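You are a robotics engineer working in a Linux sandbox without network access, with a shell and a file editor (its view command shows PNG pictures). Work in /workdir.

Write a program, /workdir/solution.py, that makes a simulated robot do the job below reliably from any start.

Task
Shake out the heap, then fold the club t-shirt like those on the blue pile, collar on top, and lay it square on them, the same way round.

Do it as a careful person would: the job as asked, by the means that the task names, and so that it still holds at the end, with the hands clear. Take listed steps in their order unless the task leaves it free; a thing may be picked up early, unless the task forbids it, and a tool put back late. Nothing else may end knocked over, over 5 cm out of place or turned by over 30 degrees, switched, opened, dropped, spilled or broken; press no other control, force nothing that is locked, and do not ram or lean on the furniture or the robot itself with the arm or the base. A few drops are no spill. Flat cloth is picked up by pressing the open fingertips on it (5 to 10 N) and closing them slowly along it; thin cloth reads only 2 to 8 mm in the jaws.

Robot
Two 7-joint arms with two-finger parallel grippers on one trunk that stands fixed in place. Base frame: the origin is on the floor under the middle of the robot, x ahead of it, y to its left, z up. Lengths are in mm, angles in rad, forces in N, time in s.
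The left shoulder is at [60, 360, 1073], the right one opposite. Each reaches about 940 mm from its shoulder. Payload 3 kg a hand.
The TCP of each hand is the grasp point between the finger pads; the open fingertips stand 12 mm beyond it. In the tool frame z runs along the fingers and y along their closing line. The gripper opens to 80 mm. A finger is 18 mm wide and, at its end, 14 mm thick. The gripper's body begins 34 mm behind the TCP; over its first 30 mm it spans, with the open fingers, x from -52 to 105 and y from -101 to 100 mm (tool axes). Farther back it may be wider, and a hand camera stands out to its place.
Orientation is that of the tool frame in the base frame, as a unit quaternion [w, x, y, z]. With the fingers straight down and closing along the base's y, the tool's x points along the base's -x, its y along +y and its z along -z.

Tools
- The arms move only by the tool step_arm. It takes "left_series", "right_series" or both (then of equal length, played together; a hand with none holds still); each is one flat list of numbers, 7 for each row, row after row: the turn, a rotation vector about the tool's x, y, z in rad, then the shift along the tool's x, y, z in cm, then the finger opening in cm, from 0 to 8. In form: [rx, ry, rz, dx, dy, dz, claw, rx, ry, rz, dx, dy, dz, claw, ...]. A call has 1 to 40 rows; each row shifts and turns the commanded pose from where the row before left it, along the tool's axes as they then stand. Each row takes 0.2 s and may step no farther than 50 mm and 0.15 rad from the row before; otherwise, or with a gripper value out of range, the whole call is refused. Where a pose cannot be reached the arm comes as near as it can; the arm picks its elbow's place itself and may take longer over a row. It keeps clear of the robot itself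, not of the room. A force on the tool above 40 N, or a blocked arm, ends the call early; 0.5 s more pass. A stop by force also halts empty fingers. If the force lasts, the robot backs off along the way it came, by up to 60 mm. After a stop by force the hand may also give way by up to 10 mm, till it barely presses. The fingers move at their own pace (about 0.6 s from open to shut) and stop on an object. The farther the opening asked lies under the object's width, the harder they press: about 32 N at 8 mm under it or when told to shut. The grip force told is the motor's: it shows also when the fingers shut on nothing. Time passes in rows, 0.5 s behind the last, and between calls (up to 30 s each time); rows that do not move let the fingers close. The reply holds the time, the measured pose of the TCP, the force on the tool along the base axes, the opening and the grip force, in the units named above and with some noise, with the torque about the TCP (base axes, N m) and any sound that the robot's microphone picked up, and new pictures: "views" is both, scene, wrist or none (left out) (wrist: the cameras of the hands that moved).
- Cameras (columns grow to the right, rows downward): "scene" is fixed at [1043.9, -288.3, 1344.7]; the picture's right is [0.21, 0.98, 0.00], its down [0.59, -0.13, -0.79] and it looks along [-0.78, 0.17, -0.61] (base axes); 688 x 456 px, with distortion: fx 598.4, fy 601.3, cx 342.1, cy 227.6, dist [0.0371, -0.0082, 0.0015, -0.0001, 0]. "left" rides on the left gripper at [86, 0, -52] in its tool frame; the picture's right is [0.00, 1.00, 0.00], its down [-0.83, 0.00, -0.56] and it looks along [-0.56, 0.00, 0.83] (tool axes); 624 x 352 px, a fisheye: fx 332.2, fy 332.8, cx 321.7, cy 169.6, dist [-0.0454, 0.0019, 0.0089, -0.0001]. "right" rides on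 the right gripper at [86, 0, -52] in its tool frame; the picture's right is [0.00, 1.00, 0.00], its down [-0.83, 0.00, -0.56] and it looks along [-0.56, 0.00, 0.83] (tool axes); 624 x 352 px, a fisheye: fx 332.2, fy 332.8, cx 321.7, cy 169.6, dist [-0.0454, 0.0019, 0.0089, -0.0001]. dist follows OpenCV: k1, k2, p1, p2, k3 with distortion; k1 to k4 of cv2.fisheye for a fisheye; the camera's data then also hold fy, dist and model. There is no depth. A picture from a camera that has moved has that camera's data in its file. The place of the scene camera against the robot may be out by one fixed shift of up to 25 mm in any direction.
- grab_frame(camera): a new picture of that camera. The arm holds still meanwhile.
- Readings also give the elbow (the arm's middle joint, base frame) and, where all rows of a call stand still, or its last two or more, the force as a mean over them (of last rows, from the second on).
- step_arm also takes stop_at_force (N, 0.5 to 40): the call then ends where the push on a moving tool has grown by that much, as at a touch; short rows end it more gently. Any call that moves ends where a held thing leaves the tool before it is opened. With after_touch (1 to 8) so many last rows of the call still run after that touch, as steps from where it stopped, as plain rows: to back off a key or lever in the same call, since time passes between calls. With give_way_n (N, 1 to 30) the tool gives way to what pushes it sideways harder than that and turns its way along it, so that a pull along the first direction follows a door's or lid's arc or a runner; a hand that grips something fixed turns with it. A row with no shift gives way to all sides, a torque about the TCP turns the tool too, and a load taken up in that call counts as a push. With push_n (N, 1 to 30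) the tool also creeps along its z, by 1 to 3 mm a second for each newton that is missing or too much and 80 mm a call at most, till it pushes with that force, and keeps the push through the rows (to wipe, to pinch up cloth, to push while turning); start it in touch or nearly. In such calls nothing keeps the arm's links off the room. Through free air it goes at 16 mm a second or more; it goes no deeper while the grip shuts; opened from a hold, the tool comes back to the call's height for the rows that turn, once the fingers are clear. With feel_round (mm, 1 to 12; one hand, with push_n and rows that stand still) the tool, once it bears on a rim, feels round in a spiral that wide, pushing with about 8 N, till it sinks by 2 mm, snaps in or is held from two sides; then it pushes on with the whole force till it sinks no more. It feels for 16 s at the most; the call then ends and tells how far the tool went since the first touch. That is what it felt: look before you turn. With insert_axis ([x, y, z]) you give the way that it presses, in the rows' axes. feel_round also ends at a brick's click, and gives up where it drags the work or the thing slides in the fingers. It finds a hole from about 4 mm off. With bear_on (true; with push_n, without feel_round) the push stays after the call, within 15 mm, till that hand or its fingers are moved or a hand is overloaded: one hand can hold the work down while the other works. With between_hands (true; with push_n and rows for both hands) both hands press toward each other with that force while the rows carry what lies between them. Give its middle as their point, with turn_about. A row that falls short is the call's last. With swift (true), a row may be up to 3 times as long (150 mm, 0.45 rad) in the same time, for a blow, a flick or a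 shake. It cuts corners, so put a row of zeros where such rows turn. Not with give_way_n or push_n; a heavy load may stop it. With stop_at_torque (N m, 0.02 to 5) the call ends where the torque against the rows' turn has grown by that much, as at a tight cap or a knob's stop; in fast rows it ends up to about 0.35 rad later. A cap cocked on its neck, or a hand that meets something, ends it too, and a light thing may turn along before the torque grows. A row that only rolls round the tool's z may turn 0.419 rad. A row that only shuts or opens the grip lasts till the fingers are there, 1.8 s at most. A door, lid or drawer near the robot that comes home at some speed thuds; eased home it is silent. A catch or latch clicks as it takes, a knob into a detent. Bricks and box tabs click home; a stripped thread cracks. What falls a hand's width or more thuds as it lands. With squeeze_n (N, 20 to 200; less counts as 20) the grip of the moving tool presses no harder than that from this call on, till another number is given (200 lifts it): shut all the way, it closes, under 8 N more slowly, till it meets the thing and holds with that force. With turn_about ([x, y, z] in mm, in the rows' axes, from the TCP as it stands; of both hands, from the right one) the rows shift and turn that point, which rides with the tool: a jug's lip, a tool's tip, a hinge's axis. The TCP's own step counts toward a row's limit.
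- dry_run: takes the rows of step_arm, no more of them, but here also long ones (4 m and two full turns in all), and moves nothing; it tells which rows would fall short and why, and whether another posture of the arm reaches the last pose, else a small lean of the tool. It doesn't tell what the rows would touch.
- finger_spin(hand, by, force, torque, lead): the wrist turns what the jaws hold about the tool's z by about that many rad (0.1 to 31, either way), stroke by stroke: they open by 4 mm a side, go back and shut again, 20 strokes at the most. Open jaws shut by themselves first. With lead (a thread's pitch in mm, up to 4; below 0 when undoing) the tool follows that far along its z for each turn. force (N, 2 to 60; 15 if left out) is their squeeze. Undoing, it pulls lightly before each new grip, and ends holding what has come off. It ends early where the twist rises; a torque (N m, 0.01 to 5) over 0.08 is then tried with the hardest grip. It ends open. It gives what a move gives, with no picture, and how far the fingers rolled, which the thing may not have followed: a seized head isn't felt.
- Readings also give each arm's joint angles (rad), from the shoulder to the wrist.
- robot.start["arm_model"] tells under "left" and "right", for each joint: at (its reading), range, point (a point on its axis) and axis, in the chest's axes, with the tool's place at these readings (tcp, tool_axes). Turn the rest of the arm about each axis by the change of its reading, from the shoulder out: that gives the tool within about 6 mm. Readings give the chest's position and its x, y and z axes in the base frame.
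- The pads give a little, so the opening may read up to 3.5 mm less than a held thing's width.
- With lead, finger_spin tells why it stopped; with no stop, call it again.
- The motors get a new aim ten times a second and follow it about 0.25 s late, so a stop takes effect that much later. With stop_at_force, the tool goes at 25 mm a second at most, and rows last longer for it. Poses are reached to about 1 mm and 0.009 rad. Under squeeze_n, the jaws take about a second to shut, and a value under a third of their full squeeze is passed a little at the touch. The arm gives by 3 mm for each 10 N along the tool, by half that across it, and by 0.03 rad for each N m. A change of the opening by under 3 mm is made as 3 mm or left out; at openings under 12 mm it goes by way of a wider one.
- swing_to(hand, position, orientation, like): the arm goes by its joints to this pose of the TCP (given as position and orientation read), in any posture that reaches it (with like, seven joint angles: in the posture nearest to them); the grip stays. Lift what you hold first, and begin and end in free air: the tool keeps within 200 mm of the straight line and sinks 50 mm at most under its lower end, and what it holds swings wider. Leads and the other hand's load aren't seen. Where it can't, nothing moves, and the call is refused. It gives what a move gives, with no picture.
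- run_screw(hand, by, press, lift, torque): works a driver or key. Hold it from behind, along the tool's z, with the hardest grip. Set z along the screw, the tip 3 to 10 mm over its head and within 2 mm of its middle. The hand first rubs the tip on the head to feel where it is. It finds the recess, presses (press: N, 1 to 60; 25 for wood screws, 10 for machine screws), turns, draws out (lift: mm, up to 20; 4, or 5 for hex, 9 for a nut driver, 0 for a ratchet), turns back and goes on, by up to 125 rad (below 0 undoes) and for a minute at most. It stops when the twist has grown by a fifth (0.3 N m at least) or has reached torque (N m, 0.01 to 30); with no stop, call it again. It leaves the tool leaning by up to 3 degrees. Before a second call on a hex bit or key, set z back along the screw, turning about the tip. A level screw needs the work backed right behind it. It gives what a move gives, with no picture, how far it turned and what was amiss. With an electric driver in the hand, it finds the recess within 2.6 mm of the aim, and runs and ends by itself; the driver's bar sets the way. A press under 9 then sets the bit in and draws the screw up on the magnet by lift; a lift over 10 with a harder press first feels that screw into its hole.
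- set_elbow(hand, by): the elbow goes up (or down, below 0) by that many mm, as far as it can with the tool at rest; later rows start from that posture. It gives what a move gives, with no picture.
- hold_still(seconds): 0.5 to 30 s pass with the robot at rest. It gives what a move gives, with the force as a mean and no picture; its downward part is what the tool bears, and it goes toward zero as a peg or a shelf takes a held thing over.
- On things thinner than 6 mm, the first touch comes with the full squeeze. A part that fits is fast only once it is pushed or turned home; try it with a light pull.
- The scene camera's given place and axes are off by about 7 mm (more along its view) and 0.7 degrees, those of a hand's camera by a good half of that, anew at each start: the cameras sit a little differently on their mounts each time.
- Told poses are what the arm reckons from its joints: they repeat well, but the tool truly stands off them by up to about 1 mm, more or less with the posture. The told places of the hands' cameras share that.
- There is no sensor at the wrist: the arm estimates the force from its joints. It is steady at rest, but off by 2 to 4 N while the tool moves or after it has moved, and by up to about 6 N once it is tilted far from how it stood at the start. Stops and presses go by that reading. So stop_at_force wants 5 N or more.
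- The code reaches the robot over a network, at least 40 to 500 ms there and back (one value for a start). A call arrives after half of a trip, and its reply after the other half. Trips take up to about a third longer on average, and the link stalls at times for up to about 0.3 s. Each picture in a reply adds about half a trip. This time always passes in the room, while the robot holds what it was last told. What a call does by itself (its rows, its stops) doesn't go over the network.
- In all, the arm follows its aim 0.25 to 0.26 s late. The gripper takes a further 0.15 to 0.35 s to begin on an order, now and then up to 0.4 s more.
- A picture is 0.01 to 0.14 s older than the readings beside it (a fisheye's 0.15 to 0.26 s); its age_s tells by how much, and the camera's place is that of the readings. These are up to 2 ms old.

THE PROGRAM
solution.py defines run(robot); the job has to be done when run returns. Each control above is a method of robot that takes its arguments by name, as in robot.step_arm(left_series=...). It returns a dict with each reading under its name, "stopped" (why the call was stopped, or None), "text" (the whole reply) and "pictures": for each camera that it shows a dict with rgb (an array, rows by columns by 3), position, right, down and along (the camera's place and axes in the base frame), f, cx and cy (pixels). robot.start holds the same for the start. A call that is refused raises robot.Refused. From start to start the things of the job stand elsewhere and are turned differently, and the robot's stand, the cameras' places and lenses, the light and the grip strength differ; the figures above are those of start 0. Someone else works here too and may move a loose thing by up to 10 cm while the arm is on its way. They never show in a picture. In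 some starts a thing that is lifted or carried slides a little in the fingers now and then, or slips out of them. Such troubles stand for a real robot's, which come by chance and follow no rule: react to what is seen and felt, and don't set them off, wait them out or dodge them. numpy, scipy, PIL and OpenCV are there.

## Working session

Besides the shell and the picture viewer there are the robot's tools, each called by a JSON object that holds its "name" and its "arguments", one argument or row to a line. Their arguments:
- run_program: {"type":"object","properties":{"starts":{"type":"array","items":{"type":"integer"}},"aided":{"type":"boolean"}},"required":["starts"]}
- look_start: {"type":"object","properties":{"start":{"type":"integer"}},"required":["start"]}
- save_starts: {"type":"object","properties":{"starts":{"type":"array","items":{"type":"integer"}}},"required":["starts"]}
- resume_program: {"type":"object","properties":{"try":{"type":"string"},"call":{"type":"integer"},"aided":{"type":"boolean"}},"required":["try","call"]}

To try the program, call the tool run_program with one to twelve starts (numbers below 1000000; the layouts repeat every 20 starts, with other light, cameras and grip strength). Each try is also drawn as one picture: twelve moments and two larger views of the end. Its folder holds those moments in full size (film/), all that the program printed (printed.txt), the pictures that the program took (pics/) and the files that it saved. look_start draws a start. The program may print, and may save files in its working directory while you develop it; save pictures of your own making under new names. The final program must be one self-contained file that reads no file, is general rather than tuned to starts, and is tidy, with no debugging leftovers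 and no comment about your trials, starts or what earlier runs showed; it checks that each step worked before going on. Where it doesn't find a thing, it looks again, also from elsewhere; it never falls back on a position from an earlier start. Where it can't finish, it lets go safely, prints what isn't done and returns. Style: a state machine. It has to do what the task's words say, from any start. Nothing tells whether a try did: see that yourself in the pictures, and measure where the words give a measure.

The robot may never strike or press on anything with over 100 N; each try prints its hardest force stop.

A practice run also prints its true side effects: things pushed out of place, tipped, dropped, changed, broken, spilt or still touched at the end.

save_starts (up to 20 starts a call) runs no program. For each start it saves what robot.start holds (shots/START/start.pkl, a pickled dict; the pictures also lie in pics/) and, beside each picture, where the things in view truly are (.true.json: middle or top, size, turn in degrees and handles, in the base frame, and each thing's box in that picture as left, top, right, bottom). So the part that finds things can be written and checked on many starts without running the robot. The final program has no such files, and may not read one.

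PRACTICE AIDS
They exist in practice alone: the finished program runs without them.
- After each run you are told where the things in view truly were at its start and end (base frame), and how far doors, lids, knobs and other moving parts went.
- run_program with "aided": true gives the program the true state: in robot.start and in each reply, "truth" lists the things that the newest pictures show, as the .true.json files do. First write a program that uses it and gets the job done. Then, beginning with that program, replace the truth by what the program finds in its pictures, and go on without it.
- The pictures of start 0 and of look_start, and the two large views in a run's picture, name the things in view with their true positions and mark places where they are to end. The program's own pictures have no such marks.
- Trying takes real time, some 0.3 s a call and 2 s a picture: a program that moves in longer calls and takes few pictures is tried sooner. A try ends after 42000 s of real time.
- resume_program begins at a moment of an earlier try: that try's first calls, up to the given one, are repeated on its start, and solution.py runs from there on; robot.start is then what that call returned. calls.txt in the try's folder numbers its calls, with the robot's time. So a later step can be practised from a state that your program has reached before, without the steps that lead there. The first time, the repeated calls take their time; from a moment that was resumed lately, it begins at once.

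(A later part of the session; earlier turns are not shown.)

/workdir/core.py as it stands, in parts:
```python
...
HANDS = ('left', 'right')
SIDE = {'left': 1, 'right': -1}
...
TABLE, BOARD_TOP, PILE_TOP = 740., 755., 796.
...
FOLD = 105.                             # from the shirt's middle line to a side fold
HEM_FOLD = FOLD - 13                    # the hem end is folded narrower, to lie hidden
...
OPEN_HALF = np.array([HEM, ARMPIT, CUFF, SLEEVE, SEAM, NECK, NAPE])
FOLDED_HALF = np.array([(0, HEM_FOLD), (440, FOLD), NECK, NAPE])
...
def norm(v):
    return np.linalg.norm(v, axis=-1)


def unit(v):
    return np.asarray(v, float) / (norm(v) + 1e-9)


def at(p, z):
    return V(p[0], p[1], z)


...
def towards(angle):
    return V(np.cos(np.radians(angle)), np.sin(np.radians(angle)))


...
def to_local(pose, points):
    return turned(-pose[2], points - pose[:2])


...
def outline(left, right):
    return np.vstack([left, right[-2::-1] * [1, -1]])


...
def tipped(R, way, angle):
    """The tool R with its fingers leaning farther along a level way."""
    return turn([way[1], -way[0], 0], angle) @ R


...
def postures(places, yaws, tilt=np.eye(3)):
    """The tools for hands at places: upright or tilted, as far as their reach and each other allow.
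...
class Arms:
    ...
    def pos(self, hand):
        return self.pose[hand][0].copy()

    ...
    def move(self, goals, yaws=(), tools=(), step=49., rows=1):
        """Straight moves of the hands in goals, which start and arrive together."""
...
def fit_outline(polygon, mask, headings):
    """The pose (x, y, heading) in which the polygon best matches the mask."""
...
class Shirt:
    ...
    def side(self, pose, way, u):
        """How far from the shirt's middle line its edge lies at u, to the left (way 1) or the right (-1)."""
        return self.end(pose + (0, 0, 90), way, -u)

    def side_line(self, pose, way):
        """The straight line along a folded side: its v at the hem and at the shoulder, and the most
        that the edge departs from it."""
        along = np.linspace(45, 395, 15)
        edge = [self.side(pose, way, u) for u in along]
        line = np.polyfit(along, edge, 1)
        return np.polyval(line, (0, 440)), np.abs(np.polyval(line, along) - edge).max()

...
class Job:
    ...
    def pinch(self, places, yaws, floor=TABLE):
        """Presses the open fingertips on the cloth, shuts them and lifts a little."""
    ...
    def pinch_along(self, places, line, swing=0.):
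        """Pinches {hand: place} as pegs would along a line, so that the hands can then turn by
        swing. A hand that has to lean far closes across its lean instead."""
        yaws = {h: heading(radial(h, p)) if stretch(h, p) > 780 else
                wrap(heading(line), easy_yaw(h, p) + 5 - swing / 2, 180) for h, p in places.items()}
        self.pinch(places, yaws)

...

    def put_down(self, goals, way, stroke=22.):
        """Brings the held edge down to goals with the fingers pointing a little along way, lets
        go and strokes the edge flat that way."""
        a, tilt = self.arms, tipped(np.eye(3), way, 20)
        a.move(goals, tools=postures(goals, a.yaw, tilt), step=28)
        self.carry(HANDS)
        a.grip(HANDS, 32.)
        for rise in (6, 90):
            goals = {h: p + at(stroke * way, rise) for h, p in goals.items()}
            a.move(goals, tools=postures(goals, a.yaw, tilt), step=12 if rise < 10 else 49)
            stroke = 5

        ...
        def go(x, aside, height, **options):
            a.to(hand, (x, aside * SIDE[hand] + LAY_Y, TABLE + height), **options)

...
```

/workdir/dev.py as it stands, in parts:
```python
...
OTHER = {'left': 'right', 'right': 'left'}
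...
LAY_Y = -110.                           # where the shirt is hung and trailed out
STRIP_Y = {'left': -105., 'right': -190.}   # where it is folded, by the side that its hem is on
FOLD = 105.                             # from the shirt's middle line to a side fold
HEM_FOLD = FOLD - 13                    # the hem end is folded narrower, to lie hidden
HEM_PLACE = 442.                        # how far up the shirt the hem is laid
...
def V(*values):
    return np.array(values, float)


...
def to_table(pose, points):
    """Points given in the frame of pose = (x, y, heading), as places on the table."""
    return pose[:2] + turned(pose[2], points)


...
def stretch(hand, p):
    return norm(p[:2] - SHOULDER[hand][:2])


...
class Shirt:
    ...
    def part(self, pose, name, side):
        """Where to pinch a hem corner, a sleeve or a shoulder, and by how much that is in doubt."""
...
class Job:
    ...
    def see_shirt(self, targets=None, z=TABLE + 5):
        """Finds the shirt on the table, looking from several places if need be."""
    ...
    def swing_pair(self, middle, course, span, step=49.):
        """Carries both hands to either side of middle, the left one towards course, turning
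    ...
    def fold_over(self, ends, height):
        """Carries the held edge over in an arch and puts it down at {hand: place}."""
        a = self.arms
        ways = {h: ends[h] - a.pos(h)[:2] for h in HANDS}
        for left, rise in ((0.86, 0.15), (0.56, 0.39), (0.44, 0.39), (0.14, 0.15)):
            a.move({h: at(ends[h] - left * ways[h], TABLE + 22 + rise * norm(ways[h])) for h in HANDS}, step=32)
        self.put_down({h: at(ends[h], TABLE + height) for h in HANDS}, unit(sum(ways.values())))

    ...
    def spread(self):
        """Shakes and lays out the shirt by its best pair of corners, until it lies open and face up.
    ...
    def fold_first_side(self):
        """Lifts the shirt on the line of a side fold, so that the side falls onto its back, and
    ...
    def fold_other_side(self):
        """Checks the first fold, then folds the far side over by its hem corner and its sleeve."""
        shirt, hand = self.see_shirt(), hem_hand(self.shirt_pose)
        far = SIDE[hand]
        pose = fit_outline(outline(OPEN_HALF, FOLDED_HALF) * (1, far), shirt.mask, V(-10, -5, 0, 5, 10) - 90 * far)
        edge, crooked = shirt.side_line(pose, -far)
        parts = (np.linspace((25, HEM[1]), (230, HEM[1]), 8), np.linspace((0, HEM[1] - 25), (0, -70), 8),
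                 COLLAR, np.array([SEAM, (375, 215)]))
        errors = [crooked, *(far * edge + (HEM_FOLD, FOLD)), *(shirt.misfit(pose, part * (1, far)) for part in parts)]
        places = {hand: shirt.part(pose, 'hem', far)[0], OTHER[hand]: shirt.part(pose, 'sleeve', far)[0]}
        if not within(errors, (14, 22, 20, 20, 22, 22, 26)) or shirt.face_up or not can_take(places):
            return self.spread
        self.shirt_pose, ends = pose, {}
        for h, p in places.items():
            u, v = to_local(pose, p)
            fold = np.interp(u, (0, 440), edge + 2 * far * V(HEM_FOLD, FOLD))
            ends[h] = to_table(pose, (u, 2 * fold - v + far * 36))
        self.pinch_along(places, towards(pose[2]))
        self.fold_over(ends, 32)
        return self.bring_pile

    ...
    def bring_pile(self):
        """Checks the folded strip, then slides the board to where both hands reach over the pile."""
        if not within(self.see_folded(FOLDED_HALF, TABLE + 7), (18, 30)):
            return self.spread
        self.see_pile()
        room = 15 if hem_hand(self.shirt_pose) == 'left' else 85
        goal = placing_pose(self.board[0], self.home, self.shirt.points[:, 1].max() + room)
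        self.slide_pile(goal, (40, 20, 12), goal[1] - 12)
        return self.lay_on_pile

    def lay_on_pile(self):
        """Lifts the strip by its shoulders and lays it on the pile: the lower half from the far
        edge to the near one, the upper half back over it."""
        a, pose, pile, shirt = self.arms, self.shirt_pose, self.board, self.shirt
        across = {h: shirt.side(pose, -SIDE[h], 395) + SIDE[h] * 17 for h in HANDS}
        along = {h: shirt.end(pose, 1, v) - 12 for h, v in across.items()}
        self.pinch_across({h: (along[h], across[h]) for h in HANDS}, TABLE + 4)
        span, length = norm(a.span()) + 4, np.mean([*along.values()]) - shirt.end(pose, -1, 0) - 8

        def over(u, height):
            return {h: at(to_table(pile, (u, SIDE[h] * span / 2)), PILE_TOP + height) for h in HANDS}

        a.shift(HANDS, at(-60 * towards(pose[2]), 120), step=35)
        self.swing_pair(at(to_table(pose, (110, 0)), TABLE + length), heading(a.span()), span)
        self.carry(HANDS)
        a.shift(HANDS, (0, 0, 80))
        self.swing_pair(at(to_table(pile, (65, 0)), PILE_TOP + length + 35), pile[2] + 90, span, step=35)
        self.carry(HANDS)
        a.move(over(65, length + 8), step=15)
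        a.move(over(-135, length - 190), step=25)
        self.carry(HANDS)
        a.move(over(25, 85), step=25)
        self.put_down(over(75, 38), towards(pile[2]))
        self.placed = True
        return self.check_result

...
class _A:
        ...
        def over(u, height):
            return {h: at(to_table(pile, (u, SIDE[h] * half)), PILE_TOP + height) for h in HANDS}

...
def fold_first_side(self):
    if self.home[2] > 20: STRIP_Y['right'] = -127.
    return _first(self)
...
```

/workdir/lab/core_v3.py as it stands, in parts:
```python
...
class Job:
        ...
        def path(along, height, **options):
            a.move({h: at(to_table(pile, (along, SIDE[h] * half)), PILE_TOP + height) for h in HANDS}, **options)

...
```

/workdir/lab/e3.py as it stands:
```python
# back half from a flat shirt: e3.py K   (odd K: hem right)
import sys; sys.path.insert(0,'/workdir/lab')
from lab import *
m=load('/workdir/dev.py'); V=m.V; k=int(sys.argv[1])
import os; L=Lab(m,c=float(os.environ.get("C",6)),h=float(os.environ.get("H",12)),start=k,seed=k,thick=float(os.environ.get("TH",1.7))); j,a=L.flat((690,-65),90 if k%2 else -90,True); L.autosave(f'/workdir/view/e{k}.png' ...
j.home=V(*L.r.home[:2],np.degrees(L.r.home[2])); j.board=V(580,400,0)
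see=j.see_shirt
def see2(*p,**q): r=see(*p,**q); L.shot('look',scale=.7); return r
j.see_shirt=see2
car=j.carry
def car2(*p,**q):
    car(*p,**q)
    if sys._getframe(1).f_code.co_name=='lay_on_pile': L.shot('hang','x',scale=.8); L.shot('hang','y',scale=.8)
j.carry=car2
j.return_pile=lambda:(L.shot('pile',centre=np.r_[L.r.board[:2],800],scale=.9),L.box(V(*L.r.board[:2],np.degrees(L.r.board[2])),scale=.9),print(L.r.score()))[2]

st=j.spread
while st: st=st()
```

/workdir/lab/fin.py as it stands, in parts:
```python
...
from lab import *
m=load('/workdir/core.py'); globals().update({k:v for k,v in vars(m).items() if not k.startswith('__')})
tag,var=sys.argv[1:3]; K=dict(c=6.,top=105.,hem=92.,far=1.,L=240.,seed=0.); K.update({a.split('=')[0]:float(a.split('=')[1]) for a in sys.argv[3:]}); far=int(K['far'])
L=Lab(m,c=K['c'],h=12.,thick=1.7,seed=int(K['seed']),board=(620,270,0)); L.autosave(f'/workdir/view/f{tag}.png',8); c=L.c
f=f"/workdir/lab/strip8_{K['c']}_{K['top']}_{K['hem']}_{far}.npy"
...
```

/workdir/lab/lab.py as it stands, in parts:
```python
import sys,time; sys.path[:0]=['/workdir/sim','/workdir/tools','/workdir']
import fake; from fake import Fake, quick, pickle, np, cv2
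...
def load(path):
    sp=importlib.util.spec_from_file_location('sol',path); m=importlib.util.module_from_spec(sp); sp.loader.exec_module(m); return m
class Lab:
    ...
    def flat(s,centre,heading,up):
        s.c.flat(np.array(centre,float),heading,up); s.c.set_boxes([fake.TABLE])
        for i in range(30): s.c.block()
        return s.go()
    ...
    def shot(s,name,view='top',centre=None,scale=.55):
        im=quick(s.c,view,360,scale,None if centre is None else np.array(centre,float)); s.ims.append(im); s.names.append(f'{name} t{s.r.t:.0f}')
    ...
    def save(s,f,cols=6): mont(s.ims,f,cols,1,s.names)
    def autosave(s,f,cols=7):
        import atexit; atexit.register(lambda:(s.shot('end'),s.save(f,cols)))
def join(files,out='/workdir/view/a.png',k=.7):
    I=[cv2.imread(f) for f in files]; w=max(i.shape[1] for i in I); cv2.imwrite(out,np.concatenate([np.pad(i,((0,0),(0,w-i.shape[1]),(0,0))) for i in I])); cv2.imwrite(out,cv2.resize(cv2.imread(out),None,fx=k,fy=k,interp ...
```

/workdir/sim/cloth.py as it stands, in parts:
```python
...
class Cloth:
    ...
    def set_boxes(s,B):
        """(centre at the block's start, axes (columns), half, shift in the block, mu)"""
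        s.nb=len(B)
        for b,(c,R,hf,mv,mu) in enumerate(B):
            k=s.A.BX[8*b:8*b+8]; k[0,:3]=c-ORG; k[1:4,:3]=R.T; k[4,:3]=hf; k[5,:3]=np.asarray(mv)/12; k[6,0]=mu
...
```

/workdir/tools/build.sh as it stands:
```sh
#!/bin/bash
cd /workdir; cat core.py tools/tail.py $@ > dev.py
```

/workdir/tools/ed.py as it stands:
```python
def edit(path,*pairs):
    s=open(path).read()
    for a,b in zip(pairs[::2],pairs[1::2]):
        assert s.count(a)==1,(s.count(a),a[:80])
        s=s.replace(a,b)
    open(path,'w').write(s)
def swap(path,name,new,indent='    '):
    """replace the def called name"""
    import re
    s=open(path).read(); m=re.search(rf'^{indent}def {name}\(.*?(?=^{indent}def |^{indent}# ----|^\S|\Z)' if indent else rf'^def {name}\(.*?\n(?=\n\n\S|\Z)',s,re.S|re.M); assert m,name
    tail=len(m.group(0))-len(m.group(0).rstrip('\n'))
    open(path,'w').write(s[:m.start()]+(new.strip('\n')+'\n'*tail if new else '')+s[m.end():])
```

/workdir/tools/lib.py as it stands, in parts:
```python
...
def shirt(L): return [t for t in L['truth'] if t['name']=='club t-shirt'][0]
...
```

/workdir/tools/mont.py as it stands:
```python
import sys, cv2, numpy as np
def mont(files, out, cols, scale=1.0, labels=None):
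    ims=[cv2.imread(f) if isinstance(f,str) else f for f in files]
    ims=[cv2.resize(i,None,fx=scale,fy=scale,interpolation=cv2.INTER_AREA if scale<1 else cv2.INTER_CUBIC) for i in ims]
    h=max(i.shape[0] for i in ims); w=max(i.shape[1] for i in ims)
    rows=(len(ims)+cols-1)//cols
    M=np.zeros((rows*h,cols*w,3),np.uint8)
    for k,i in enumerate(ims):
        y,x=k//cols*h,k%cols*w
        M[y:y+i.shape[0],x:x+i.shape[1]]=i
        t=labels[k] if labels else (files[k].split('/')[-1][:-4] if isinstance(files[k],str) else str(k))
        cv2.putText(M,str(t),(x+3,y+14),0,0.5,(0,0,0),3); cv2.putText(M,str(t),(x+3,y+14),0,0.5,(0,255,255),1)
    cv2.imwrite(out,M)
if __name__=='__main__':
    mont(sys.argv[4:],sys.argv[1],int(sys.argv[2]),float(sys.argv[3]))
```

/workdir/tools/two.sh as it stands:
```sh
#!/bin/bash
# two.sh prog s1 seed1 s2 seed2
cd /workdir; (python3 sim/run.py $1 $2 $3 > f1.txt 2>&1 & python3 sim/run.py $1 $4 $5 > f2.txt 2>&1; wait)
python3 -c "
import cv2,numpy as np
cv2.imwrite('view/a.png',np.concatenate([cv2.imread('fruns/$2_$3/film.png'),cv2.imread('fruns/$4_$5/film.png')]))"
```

```bash
cd /workdir && python3 - <<'E'
import sys; sys.path.insert(0,'/workdir/tools')
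from ed import *
edit('core.py',"""        places = {hand: shirt.part(pose, 'hem', far)[0], OTHER[hand]: shirt.part(pose, 'sleeve', far)[0]}
""","""        sleeve = np.linspace(shirt.part(pose, 'sleeve', far)[0], to_table(pose, (368, 195 * far)), 12)
        places = {hand: shirt.part(pose, 'hem', far)[0],
                  OTHER[hand]: next((p for p in sleeve if stretch(OTHER[hand], p) < 810), sleeve[-1])}
""","'right': -190.}","'right': -160.}","== 'left' else 85","== 'left' else 62")
E
cat > lab/e5.py <<'E'
# spread from a shirt with its first fold: e5.py K
import sys; sys.path.insert(0,'/workdir/lab')
from lab import *
m=load('/workdir/dev.py'); V=m.V; k=int(sys.argv[1])
import os; L=Lab(m,c=float(os.environ.get("C",6)),h=float(os.environ.get("H",12)),start=k,seed=k,thick=float(os.environ.get("TH",1.7))); j,a=L.flat((690,-65),90 if k%2 else -90,True); L.autosave(f'/workdir/view/e{k}.png',9)
j.home=V(*L.r.home[:2],np.degrees(L.r.home[2])); j.board=V(580,400,0)
see=j.see_shirt
def see2(*p,**q): r=see(*p,**q); L.shot('look',scale=.5); return r
j.see_shirt=see2
sh=j.shake
def sh2(*p): sh(*p); L.shot('hang','x',scale=.5)
j.shake=sh2
j.spread(); j.fold_first_side()
for i in range(3):
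    if j.spread()!=j.spread: break
j.see_shirt()
E
tools/build.sh tools/variant_a.py; (GHOST=1 timeout 400 python3 lab/e5.py 3 > /tmp/e3.txt 2>&1 & GHOST=1 timeout 400 python3 lab/e3.py 5 > /tmp/e5.txt 2>&1; wait);  grep -v '^ #\|own\|board \[' /tmp/e3.txt /tmp/e5.txt -h| cut -c1-150 | head -44;python3 -c "
import sys; sys.path.insert(0,'/workdir/lab')
from lab import *
join(['view/e3.png','view/e5.png'],k=.6)"
```

```text
  fit [ 696. -293.   89.] up share 0.88
  check lies_open True [17, 4, 14, 13, 10, -1] (22, 22, 20, 22, 45, 40)
== spread -> fold_first_side t2 r7
== fold_first_side -> fold_other_side t14 r27
  holds [24,shoulder,False,right] [48,sleeve,True,right] [48,sleeve,False,right] [89,shoulder,True,right] [{r:[673,-358],l:[689,17]}]
== spread -> spread t38 r57
  holds [106,shoulder,True,right] [111,shoulder,False,right] [116,shoulder,False,right] [129,sleeve,True,right] [{r:[571,-272],l:[490,67]}]
== spread -> spread t61 r90
  fit [ 785. -249.   92.] up share 0.66
  check lies_open False [72, 32, 37, 80, 56, 2] (22, 22, 20, 22, 45, 40)
  holds [121,shoulder,False,right] [127,sleeve,True,right] [127,sleeve,False,right] [186,shoulder,True,right] [{r:[635,-236],l:[640,126]}]
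== spread -> spread t84 r124
  fit [ 690. -298.   90.] up share 0.89
  check lies_open True [11, 6, 9, 3, 9, 0] (22, 22, 20, 22, 45, 40)
== spread -> fold_first_side t2 r7
== fold_first_side -> fold_other_side t15 r25
  check fold_other_side True [3, 18, 2, 2, 2, 22, 10] (14, 22, 20, 20, 22, 22, 26)
== fold_other_side -> bring_pile t29 r45
  check bring_pile False [10, 33] (18, 30)
   !! lamp 30 t=45.8 [625. 538. 830.]
== bring_pile -> lay_on_pile t53 r55
   !! shelf right call 14 t=60.7 row 7
   !! arms close call 14 t=61.7 row 12 10
   !! arms close call 15 t=62.8 row 0 10
   !! shelf right call 15 t=62.8 row 0
== lay_on_pile -> check_result t75 r94
== check_result -> <lambda> t81 r100
{'t': 81, 'awake': 42, 'lo': [40.0, -43.0], 'hi': [32.0, 9.0], 'z': [-54.0, 55.0], 'neck': [117.0, 14.0], 'board': [-77.0, 152.0, -0.0]}
```

View /workdir/view/a.png

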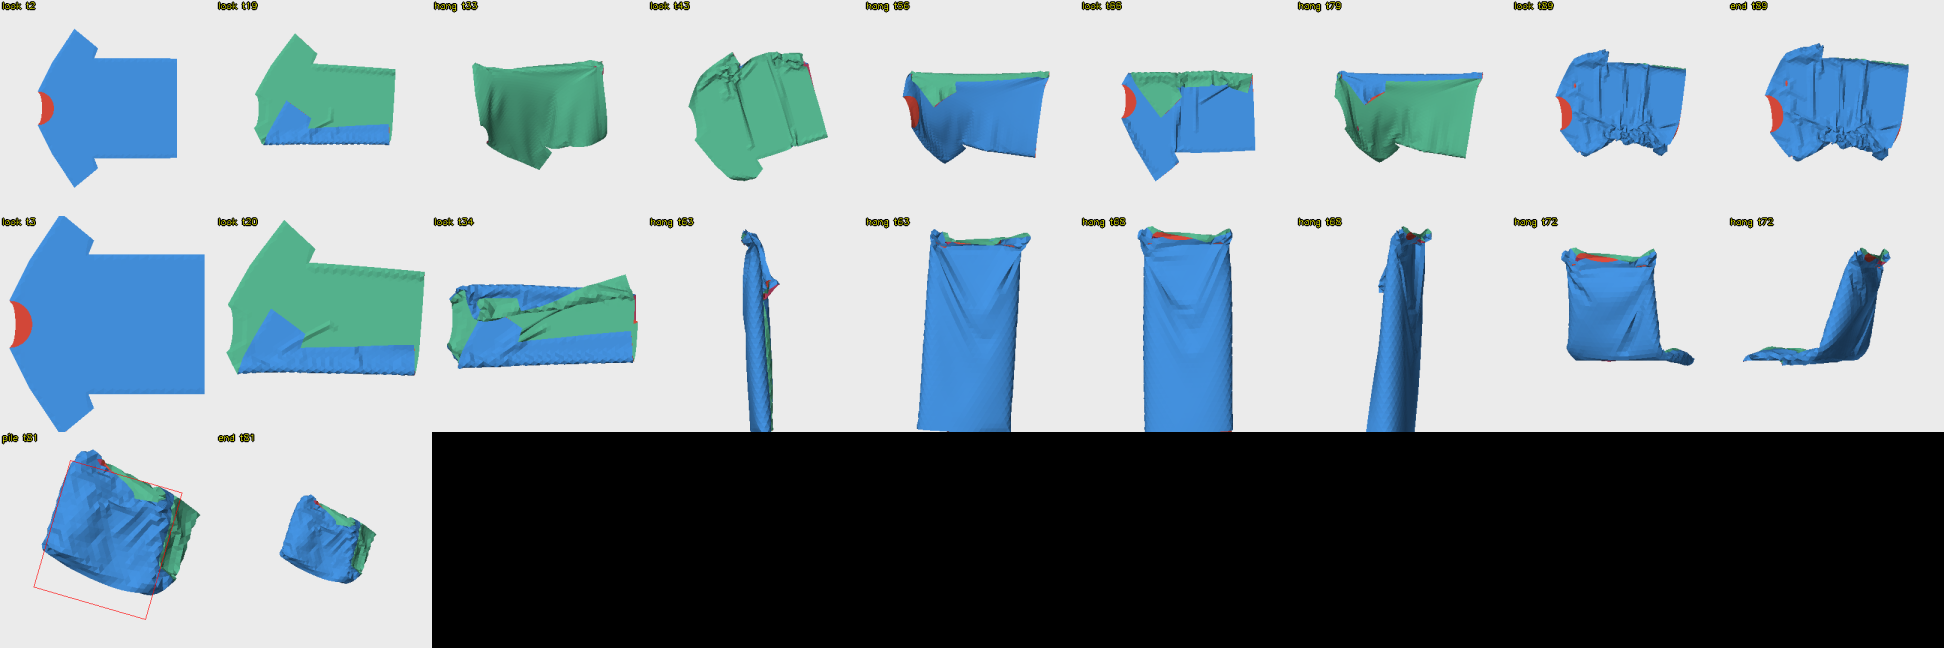

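```bash
cd /workdir && python3 - <<'E'
import sys; sys.path.insert(0,'/workdir/tools')
from ed import *
edit('core.py',"def put_down(self, goals, way, stroke=22.):","def put_down(self, goals, way, pitch=20., stroke=22.):","tipped(np.eye(3), way, 20)","tipped(np.eye(3), way, pitch)")
E
cat > lab/e6.py <<'E'
# second fold variants: e6.py tag K pitch stroke slack_hem slack_sleeve height
import sys,os; sys.path.insert(0,'/workdir/lab')
from lab import *
m=load('/workdir/core.py'); globals().update({k:v for k,v in vars(m).items() if not k.startswith('__')})
tag=sys.argv[1]; k,pitch,stroke,s1,s2,height,yaw=map(float,sys.argv[2:]); k=int(k)
L=Lab(m,c=6,h=12,start=k,seed=k,thick=1.7); f=f'/workdir/lab/one{k}.npy'; L.autosave(f'/workdir/view/f{tag}.png',9)
if not os.path.exists(f):
    j,a=L.flat((690,-65),90 if k%2 else -90,True); j.board=V(580,400,0); j.spread(); j.fold_first_side(); j.see_shirt(); np.save(f,L.c.X); sys.exit()
L.c.set(np.load(f)); L.c.set_boxes([fake.TABLE]); j,a=L.go(); j.board=V(580,400,0)
shirt=j.see_shirt(); hand='right' if k%2 else 'left'; far=SIDE[hand]
pose = fit_outline(outline(OPEN_HALF, FOLDED_HALF) * (1, far), shirt.mask, V(-10, -5, 0, 5, 10) - 90 * far)
edge, crooked = shirt.side_line(pose, -far)
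sleeve = np.linspace(shirt.part(pose, 'sleeve', far)[0], to_table(pose, (368, 195 * far)), 12)
places = {hand: shirt.part(pose, 'hem', far)[0], OTHER[hand]: next((p for p in sleeve if stretch(OTHER[hand], p) < 810), sleeve[-1])}
ends={}
for h, p in places.items():
    u, v = to_local(pose, p); fold = np.interp(u, (0, 440), edge + 2 * far * V(HEM_FOLD, FOLD)); ends[h] = to_table(pose, (u, 2 * fold - v + far * (s1 if h==hand else s2)))
if yaw: j.pinch(places,dict.fromkeys(HANDS,yaw))
else: j.pinch_along(places, towards(pose[2]))
ways = {h: ends[h] - a.pos(h)[:2] for h in HANDS}; way=unit(sum(ways.values()))
for left, rise in ((0.86, 0.15), (0.56, 0.39), (0.44, 0.39), (0.14, 0.15)):
    g={h: at(ends[h] - left * ways[h], TABLE + 22 + rise * norm(ways[h])+(height-30)*(1-left)) for h in HANDS}
    a.move(g,tools=postures(g,a.yaw,tipped(np.eye(3),way,min(pitch,0)*(1-left))), step=32)
j.put_down({h: at(ends[h], TABLE + height) for h in HANDS}, way,pitch,stroke); L.shot('down',scale=.65); L.shot('down','y',scale=1.3)
sh=j.see_shirt(z=747); L.shot('strip',scale=.65); print(sys.argv[1:],[round(abs(sh.side(pose,1,u)-sh.side(pose,-1,u))) for u in (20,120,220,320,400)])
E
(python3 lab/e6.py 0 0 0 0 0 0 0 0 & python3 lab/e6.py 1 1 0 0 0 0 0 0; wait)
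i=0; for v in "0 20 22 22 36 32 0" "1 20 22 22 36 32 0" "0 -22 15 22 36 36 0" "1 -22 15 22 36 36 0" "0 -50 15 22 36 40 -180" "1 -50 15 22 36 40 -180" "0 0 15 22 36 32 -90" "1 0 15 22 36 32 -90"; do echo "$i $v"; i=$((i+1)); done | xargs -P2 -I{} sh -c "python3 lab/e6.py {} 2>&1 | tail -4 | cut -c1-200"
python3 -c "
import cv2,numpy as np
I=[cv2.imread('view/f%d.png'%k)[:,:1080] for k in range(8)]
cv2.imwrite('view/a.png',cv2.resize(np.vstack([np.hstack(I[k:k+2]) for k in (0,2,4,6)]),None,fx=.75,fy=.75,interpolation=cv2.INTER_AREA))"
```

```text
['0', '0', '20', '22', '22', '36', '32', '0'] [163, 175, 180, 188, 191]
['1', '1', '20', '22', '22', '36', '32', '0'] [160, 170, 181, 191, 192]
['2', '0', '-22', '15', '22', '36', '36', '0'] [160, 182, 186, 194, 199]
['3', '1', '-22', '15', '22', '36', '36', '0'] [92, 128, 147, 153, 163]
            ~~~~~~~^^^^^^^^^^^^^^^^^^^^^^^^^^^^^^^^^
  File "/workdir/core.py", line 795, in pinch
    raise Lost('a hand did not get to the cloth')
sol.Lost: a hand did not get to the cloth
    ~~~~~~~~~~^^^^^^^^^^^^^^^^^^^^^
  File "/workdir/core.py", line 774, in carry
    raise Lost('the cloth is not in the fingers')
sol.Lost: the cloth is not in the fingers
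['6', '0', '0', '15', '22', '36', '32', '-90'] [161, 173, 182, 190, 195]
['7', '1', '0', '15', '22', '36', '32', '-90'] [160, 178, 185, 193, 198]
```

View /workdir/view/a.png

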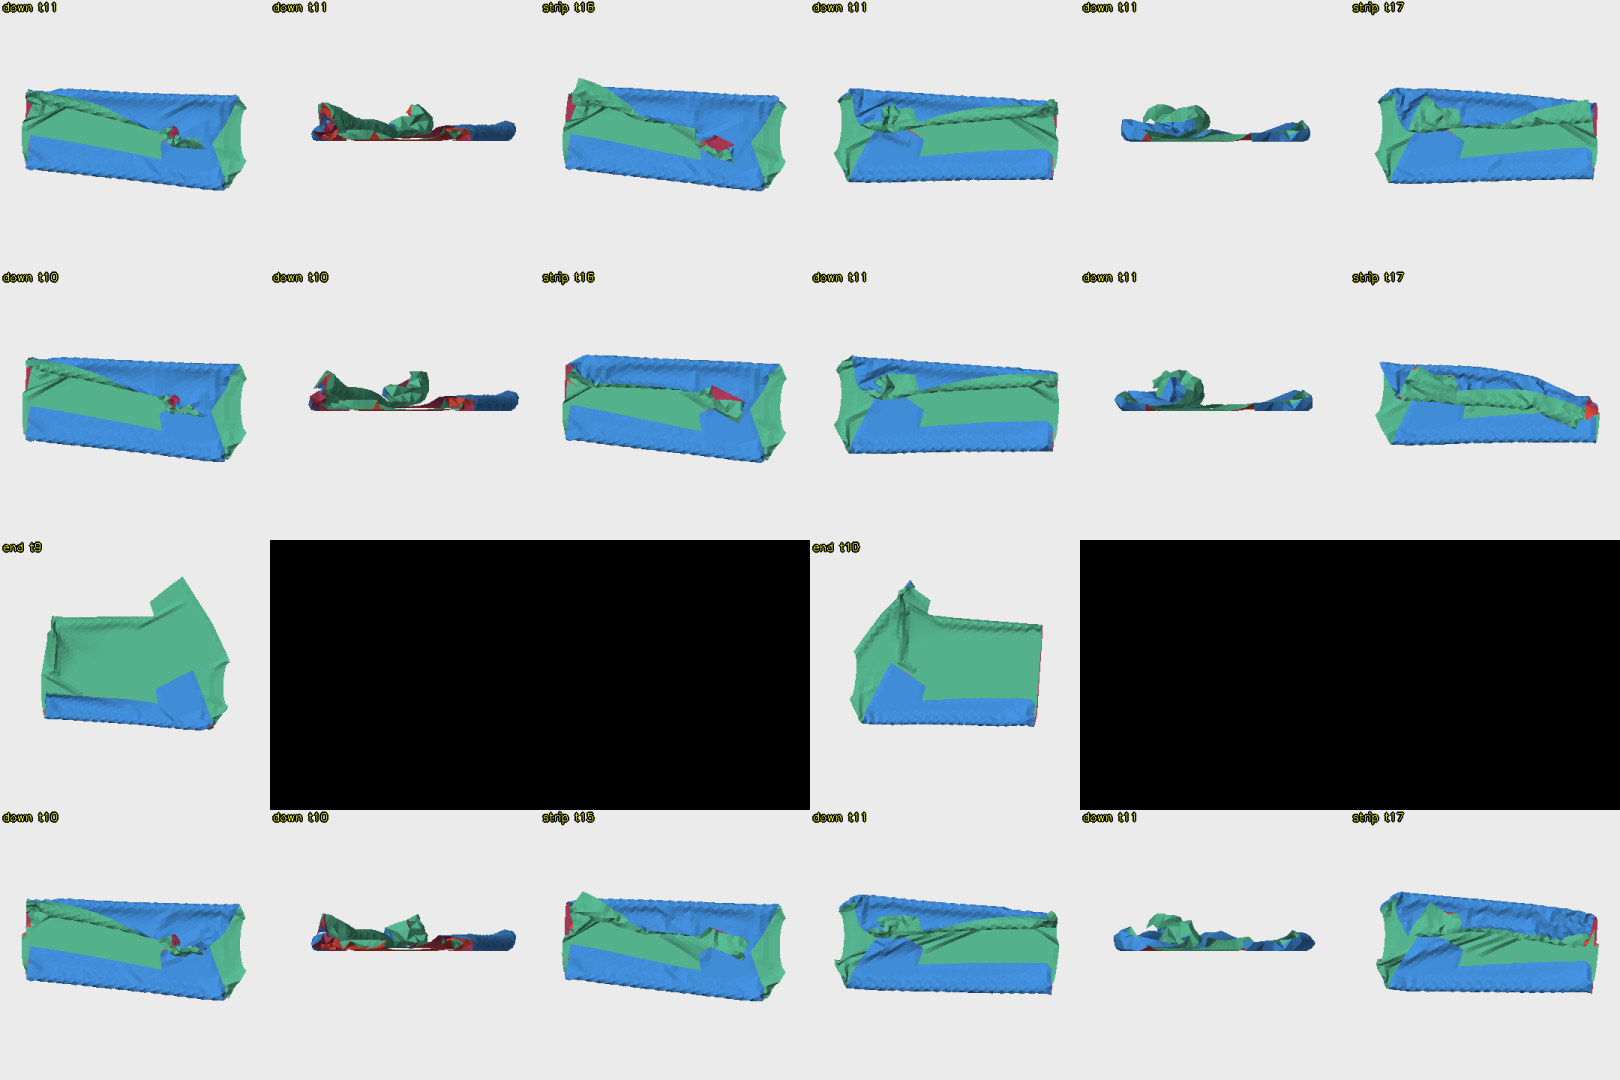

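```bash
cd /workdir && python3 - <<'E'
import sys; sys.path.insert(0,'/workdir/tools')
from ed import *
edit('core.py',"FOLD = 105. ","FOLD = 109. ","HEM_FOLD = FOLD - 13 ","HEM_FOLD = FOLD - 21 ",
"2 * fold - v + far * 36","2 * fold - v + far * (16 if h == hand else 34)",
"unit(sum(ways.values())))","unit(sum(ways.values())), 0)",
"self.swing_pair(at(to_table(pile, (65, 0))","self.swing_pair(at(to_table(pile, (55, 0))","over(65, length + 8)","over(55, length + 8)","over(-135, length - 190)","over(-145, length - 190)","over(25, 85)","over(15, 85)","over(75, 38)","over(62, 38)")
E
tools/build.sh tools/variant_a.py; time timeout 560 tools/two.sh dev.py 1 1 4 2; for f in f1.txt f2.txt; do grep '^==\|!!\|Error\|Trying\|Not done\|check' $f | cut -c1-130 | head -32; echo; done
```

```text
== clear_table -> shake_out t15 r6
== shake_out -> hang_from_tip t37 r24
== hang_from_tip -> stretch_ends t58 r39
== stretch_ends -> hang_from_tip t60 r43
== hang_from_tip -> stretch_ends t83 r60
== stretch_ends -> hang_from_tip t86 r63
== hang_from_tip -> stretch_ends t108 r77
== stretch_ends -> spread t130 r95
  check lies_open False [204, 209, 21, 32, 18, -55] (22, 22, 20, 22, 45, 40)
== spread -> spread t157 r113
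== spread -> spread t182 r129
  check lies_open False [60, 77, 4, 72, 30, -5] (22, 22, 20, 22, 45, 40)
== spread -> spread t207 r145
  check lies_open False [33, 67, 43, 9, 40, 9] (22, 22, 20, 22, 45, 40)
== spread -> spread t232 r161
  check lies_open False [83, 98, 12, 39, 22, -16] (22, 22, 20, 22, 45, 40)
== spread -> spread t258 r176
  check lies_open False [46, 83, 4, 1, 6, 0] (22, 22, 20, 22, 45, 40)
== spread -> spread t284 r191
  check lies_open False [26, 68, 17, 44, 14, -8] (22, 22, 20, 22, 45, 40)
    if L['t'] > _LIMIT + _noisy_play.t0: raise SystemError('practice limit')
SystemError: practice limit

== clear_table -> shake_out t22 r7
== shake_out -> shake_out t30 r10
== shake_out -> hang_from_tip t51 r30
== hang_from_tip -> shake_out t51 r30
== shake_out -> hang_from_tip t71 r50
== hang_from_tip -> stretch_ends t90 r62
== stretch_ends -> hang_from_tip t92 r64
== hang_from_tip -> stretch_ends t113 r77
== stretch_ends -> hang_from_tip t116 r79
Trying again: the cloth is not in the fingers
== spread -> begin_again t131 r84
== begin_again -> hang_from_tip t131 r84
Trying again: the cloth is not in the fingers
Not done: the shirt was not found

real	3m27.096s
user	4m56.304s
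sys	0m1.227s
```

View /workdir/view/a.png

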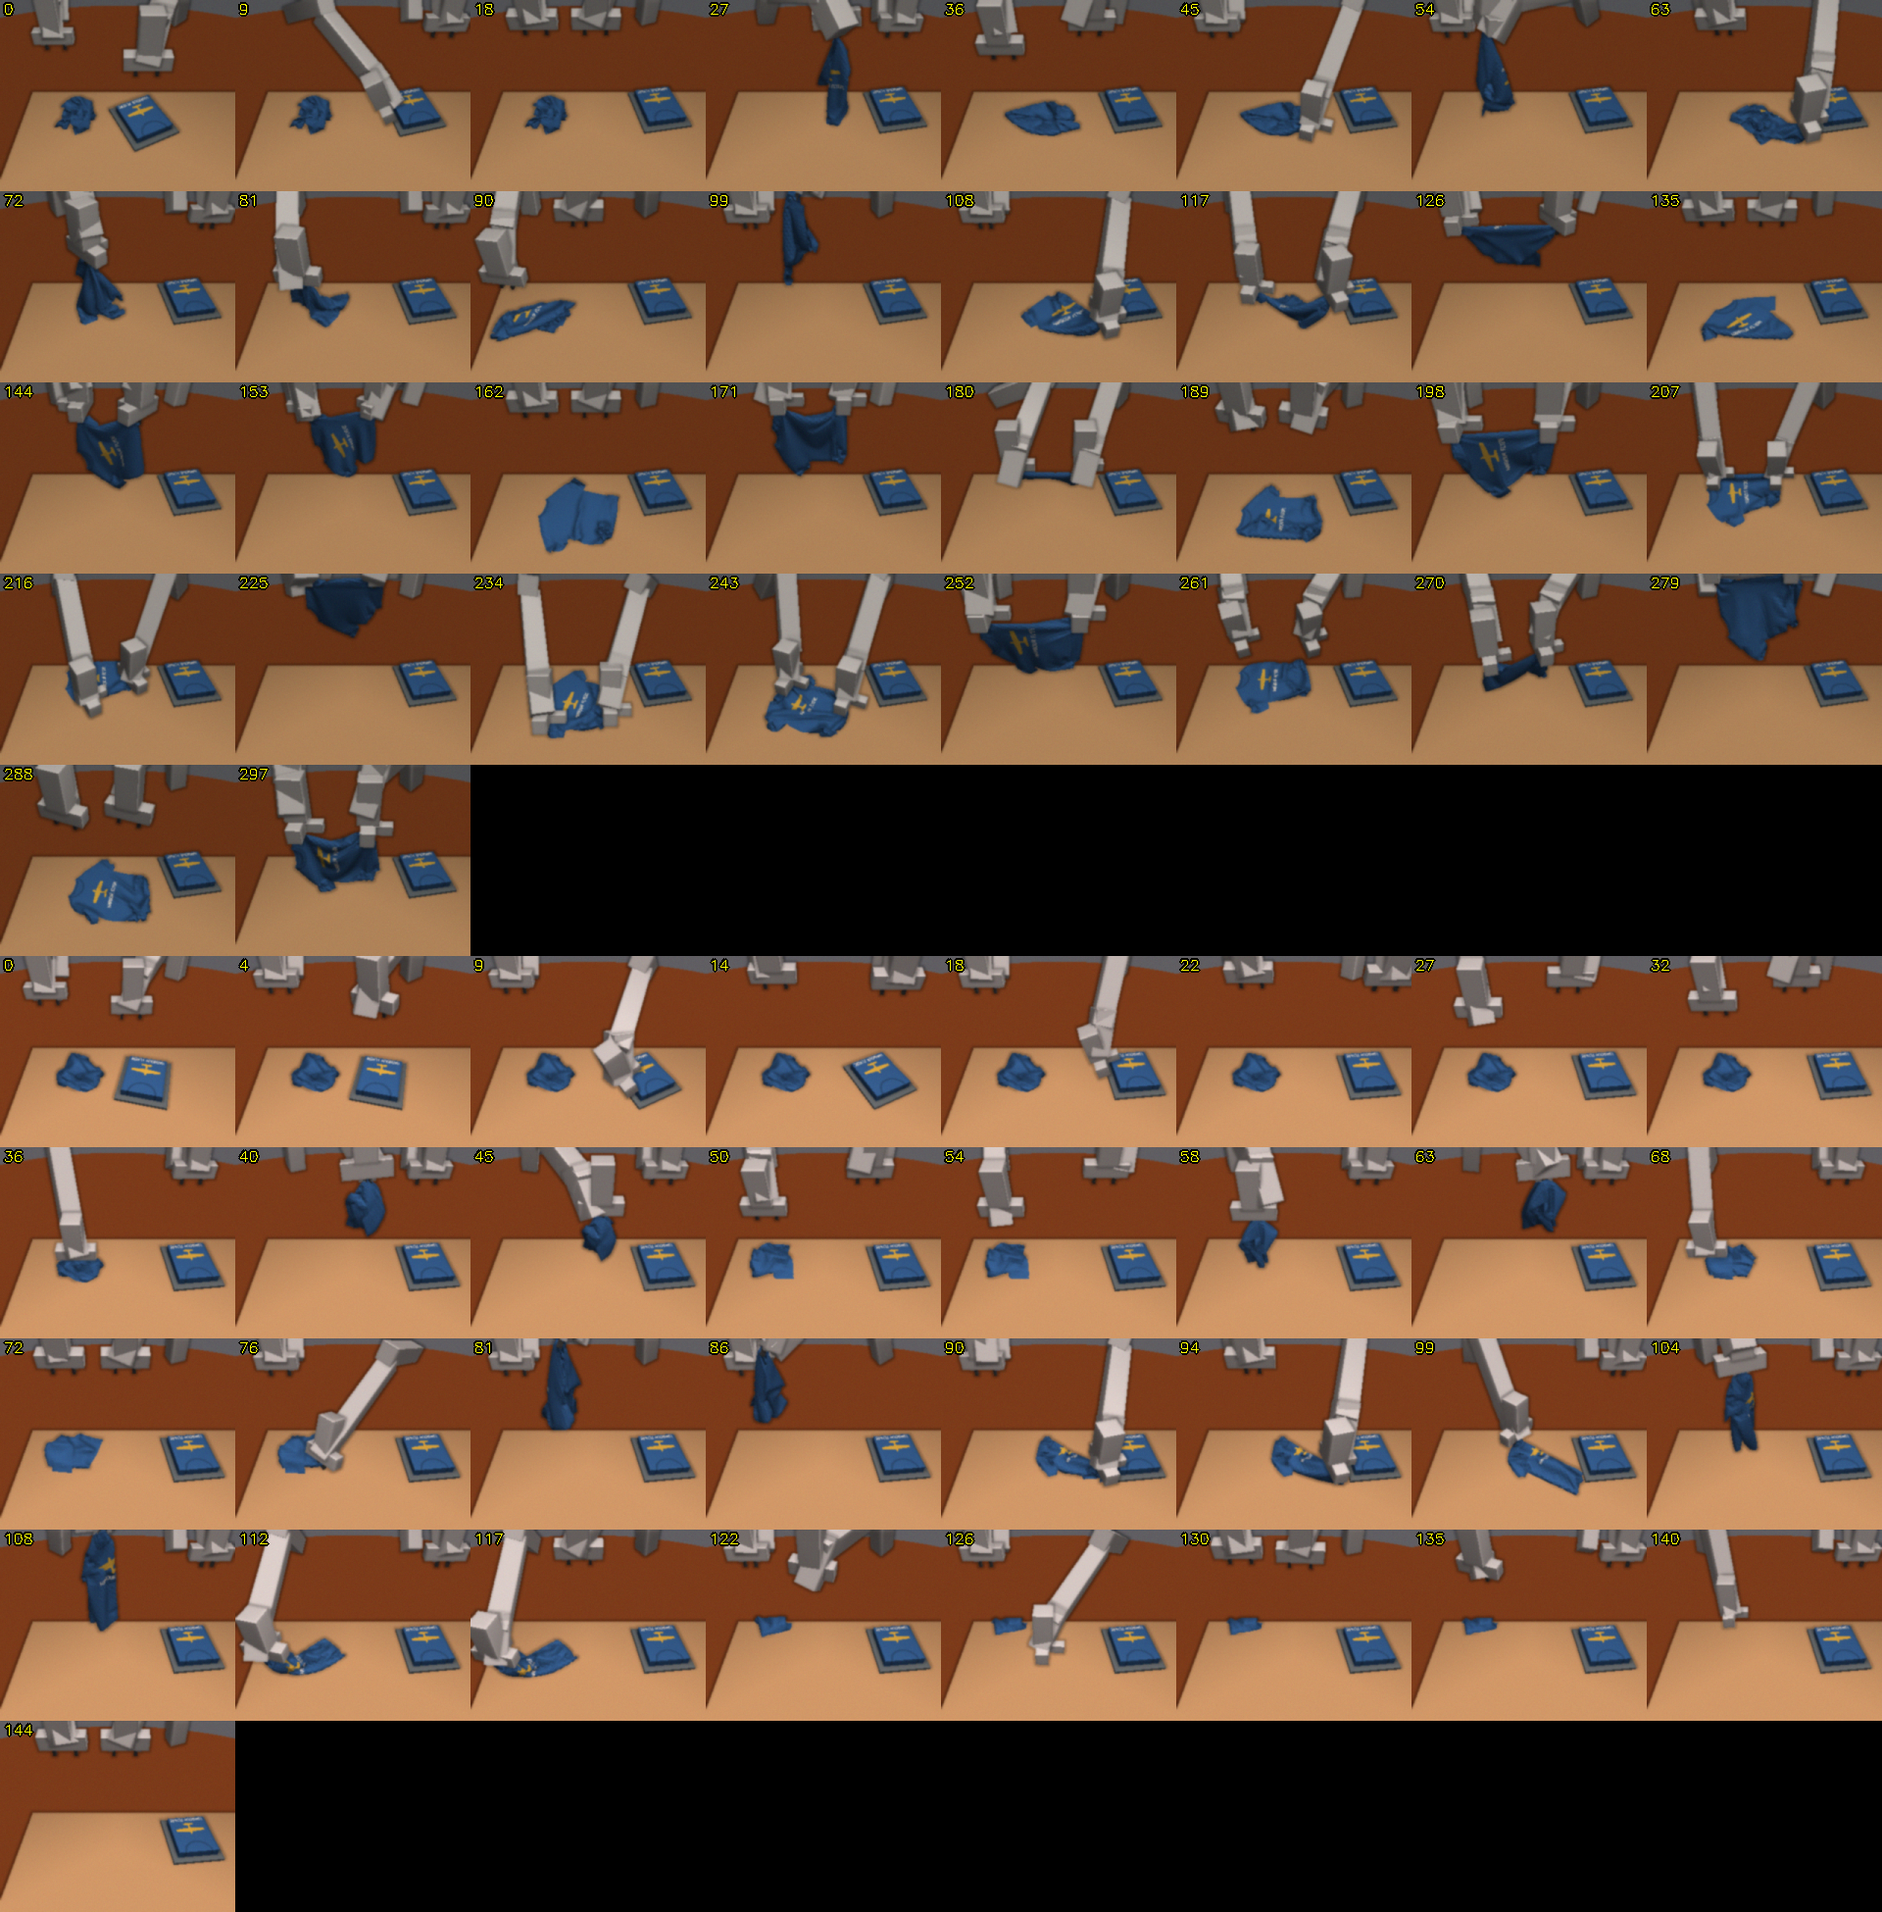

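```bash
cd /workdir && grep -v '^ #\|own\|board \[' f1.txt | sed -n 9,45p | cut -c1-190; echo; tail -22 f2.txt | cut -c1-190; cat sim/run.py
```

```text
  fit [972.  39. 215.] up share 0.54
  check lies_open False [204, 209, 21, 32, 18, -55] (22, 22, 20, 22, 45, 40)
  holds [89,shoulder,False,left] [115,sleeve,True,left] [115,sleeve,False,left] [154,shoulder,True,left] [{l:[820,118],r:[564,-75]}]
== spread -> spread t157 r113
  holds [148,shoulder,True,left] [150,sleeve,True,left] [153,shoulder,False,left] [220,sleeve,False,left] [{l:[629,141],r:[552,-140]}]
== spread -> spread t182 r129
  fit [797. 188. 265.] up share 0.62
  check lies_open False [60, 77, 4, 72, 30, -5] (22, 22, 20, 22, 45, 40)
  holds [107,shoulder,False,left] [157,sleeve,True,left] [157,sleeve,False,left] [172,shoulder,True,left] [{l:[667,96],r:[623,-200]}]
== spread -> spread t207 r145
  fit [450. 142. 279.] up share 0.58
  check lies_open False [33, 67, 43, 9, 40, 9] (22, 22, 20, 22, 45, 40)
  holds [163,sleeve,True,left] [197,shoulder,True,left] [202,shoulder,False,left] [233,sleeve,False,left] [{l:[598,73],r:[734,-155]}]
== spread -> spread t232 r161
  fit [843. 168. 254.] up share 0.64
  check lies_open False [83, 98, 12, 39, 22, -16] (22, 22, 20, 22, 45, 40)
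  holds [105,shoulder,False,left] [143,sleeve,True,left] [143,sleeve,False,left] [170,shoulder,True,left] [{l:[723,113],r:[597,-181]}]
== spread -> spread t258 r176
  fit [539. 150. 270.] up share 0.67
  check lies_open False [46, 83, 4, 1, 6, 0] (22, 22, 20, 22, 45, 40)
  holds [118,sleeve,True,left] [134,shoulder,True,left] [139,shoulder,False,left] [151,shoulder,False,left] [{l:[668,50],r:[767,-193]}]
== spread -> spread t284 r191
  fit [754. 213. 262.] up share 0.73
  check lies_open False [26, 68, 17, 44, 14, -8] (22, 22, 20, 22, 45, 40)
  holds [109,shoulder,False,left] [146,sleeve,True,left] [146,sleeve,False,left] [174,shoulder,True,left] [{l:[639,134],r:[559,-161]}]
real 199 {'t': 300, 'awake': 231, 'lo': [112.0, -619.0], 'hi': [-3.0, -406.0], 'z': [77.0, 447.0], 'neck': [17.0, -722.0], 'board': [-88.0, 258.0, -16.0]}
Traceback (most recent call last):
  File "/workdir/sim/run.py", line 9, in <module>
    try: load(sys.argv[1]).run(r)
         ~~~~~~~~~~~~~~~~~~~~~^^^
  File "/workdir/dev.py", line 1111, in run
    Job(robot).run()
    ~~~~~~~~~~~~~~^^
  File "/workdir/dev.py", line 1101, in run
    state = state()
  File "/workdir/dev.py", line 1136, in g
    r = f(self, *a, **k); L = self.arms.reply if cls is Job else None

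 #26 hang_from n25 113+0.9 r[800,-420,830]e0 g5.9 q0.1,0.9 
== hang_from_tip -> stretch_ends t113 r77
 #27 look n12 116+0.8 l[539,-40,1211]e1 g80.0 q0.0,1.7 
  own [[643,-127,752],[595,-179,741],[691,-378,753],[649,-380,741],[802,-419,850]] None
== stretch_ends -> hang_from_tip t116 r79
 #28 pinch n33 126+2.8 l[702,-80,775]e1 g0.0 q-0.2,0.9 r[400,-370,1120]e0 g40.0 q-0.0,1.3 
Trying again: the cloth is not in the fingers
 #29 recover n3 128+1.4 l[701,-81,865]e1 g40.0 q-0.2,1.0 r[400,-371,1210]e1 g40.0 q-0.0,1.5 
 #30 look n13 131+0.9 l[540,30,1212]e0 g80.0 q0.1,1.7 r[539,-231,1212]e1 g80.0 q0.1,1.6 
  own [[537,-348,744],[482,-251,756],[471,-380,491],[293,-443,577],[419,-320,450]] None
  fit [ 493. -207.  195.] down share 0.12
  holds []
== spread -> begin_again t131 r84
== begin_again -> hang_from_tip t131 r84
 #31 pinch n26 139+2.3 l[400,450,1120]e0 g80.0 q-0.2,1.3 r[442,-200,774]e1 g0.0 q0.1,0.2 
Trying again: the cloth is not in the fingers
 #32 recover n3 141+1.4 l[400,450,1209]e1 g40.0 q-0.1,1.5 r[442,-199,864]e0 g40.0 q0.0,0.4 
 #33 look n12 144+0.9 l[539,30,1212]e0 g80.0 q0.1,1.7 r[540,-230,1212]e0 g80.0 q0.0,1.6 
 #34 look n5 146+1.1 l[610,30,1212]e1 g80.0 q0.0,1.8 r[609,-360,1212]e0 g80.0 q0.0,1.7 
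 #35 look n5 148+1.1 l[479,160,1212]e1 g80.0 q0.1,1.6 r[480,-231,1212]e1 g80.0 q0.0,1.6 
Not done: the shirt was not found
real 87 {'t': 148, 'awake': 78, 'lo': [-424.0, -756.0], 'hi': [-327.0, -674.0], 'z': [-794.0, -697.0], 'neck': [-318.0, -746.0], 'board': [-45.0, 252.0, 19.0]}
import sys,time,importlib.util; sys.path.insert(0,'/workdir/sim')
from fake import *
def load(path):
    sp=importlib.util.spec_from_file_location('sol',path); m=importlib.util.module_from_spec(sp); sp.loader.exec_module(m); return m
CL=dict(h=16.,c=12.,seam=.7,comp=.15,mu=.4)
if __name__=='__main__':
    st=int(sys.argv[2]); seed=int(sys.argv[3]) if len(sys.argv)>3 else st; out=f'/workdir/fruns/{st}_{seed}'; os.system(f'rm -rf {out}')
    CL['c']=(10.,12.,14.)[seed%3]; CL['h']=17.; r=Fake(st,seed,out,**CL); r.heap(seed); t=time.time()
    try: load(sys.argv[1]).run(r)
    finally: print('real',round(time.time()-t),r.score()); r.save_film(out+'/film.png'); pickle.dump((r.snap,r.film),open(out+'/snap.pkl','wb'))
```

```bash
cd /workdir && cp dev.py solution.py && cp core.py lab/core_v8b.py
```

```text
(no output)
```

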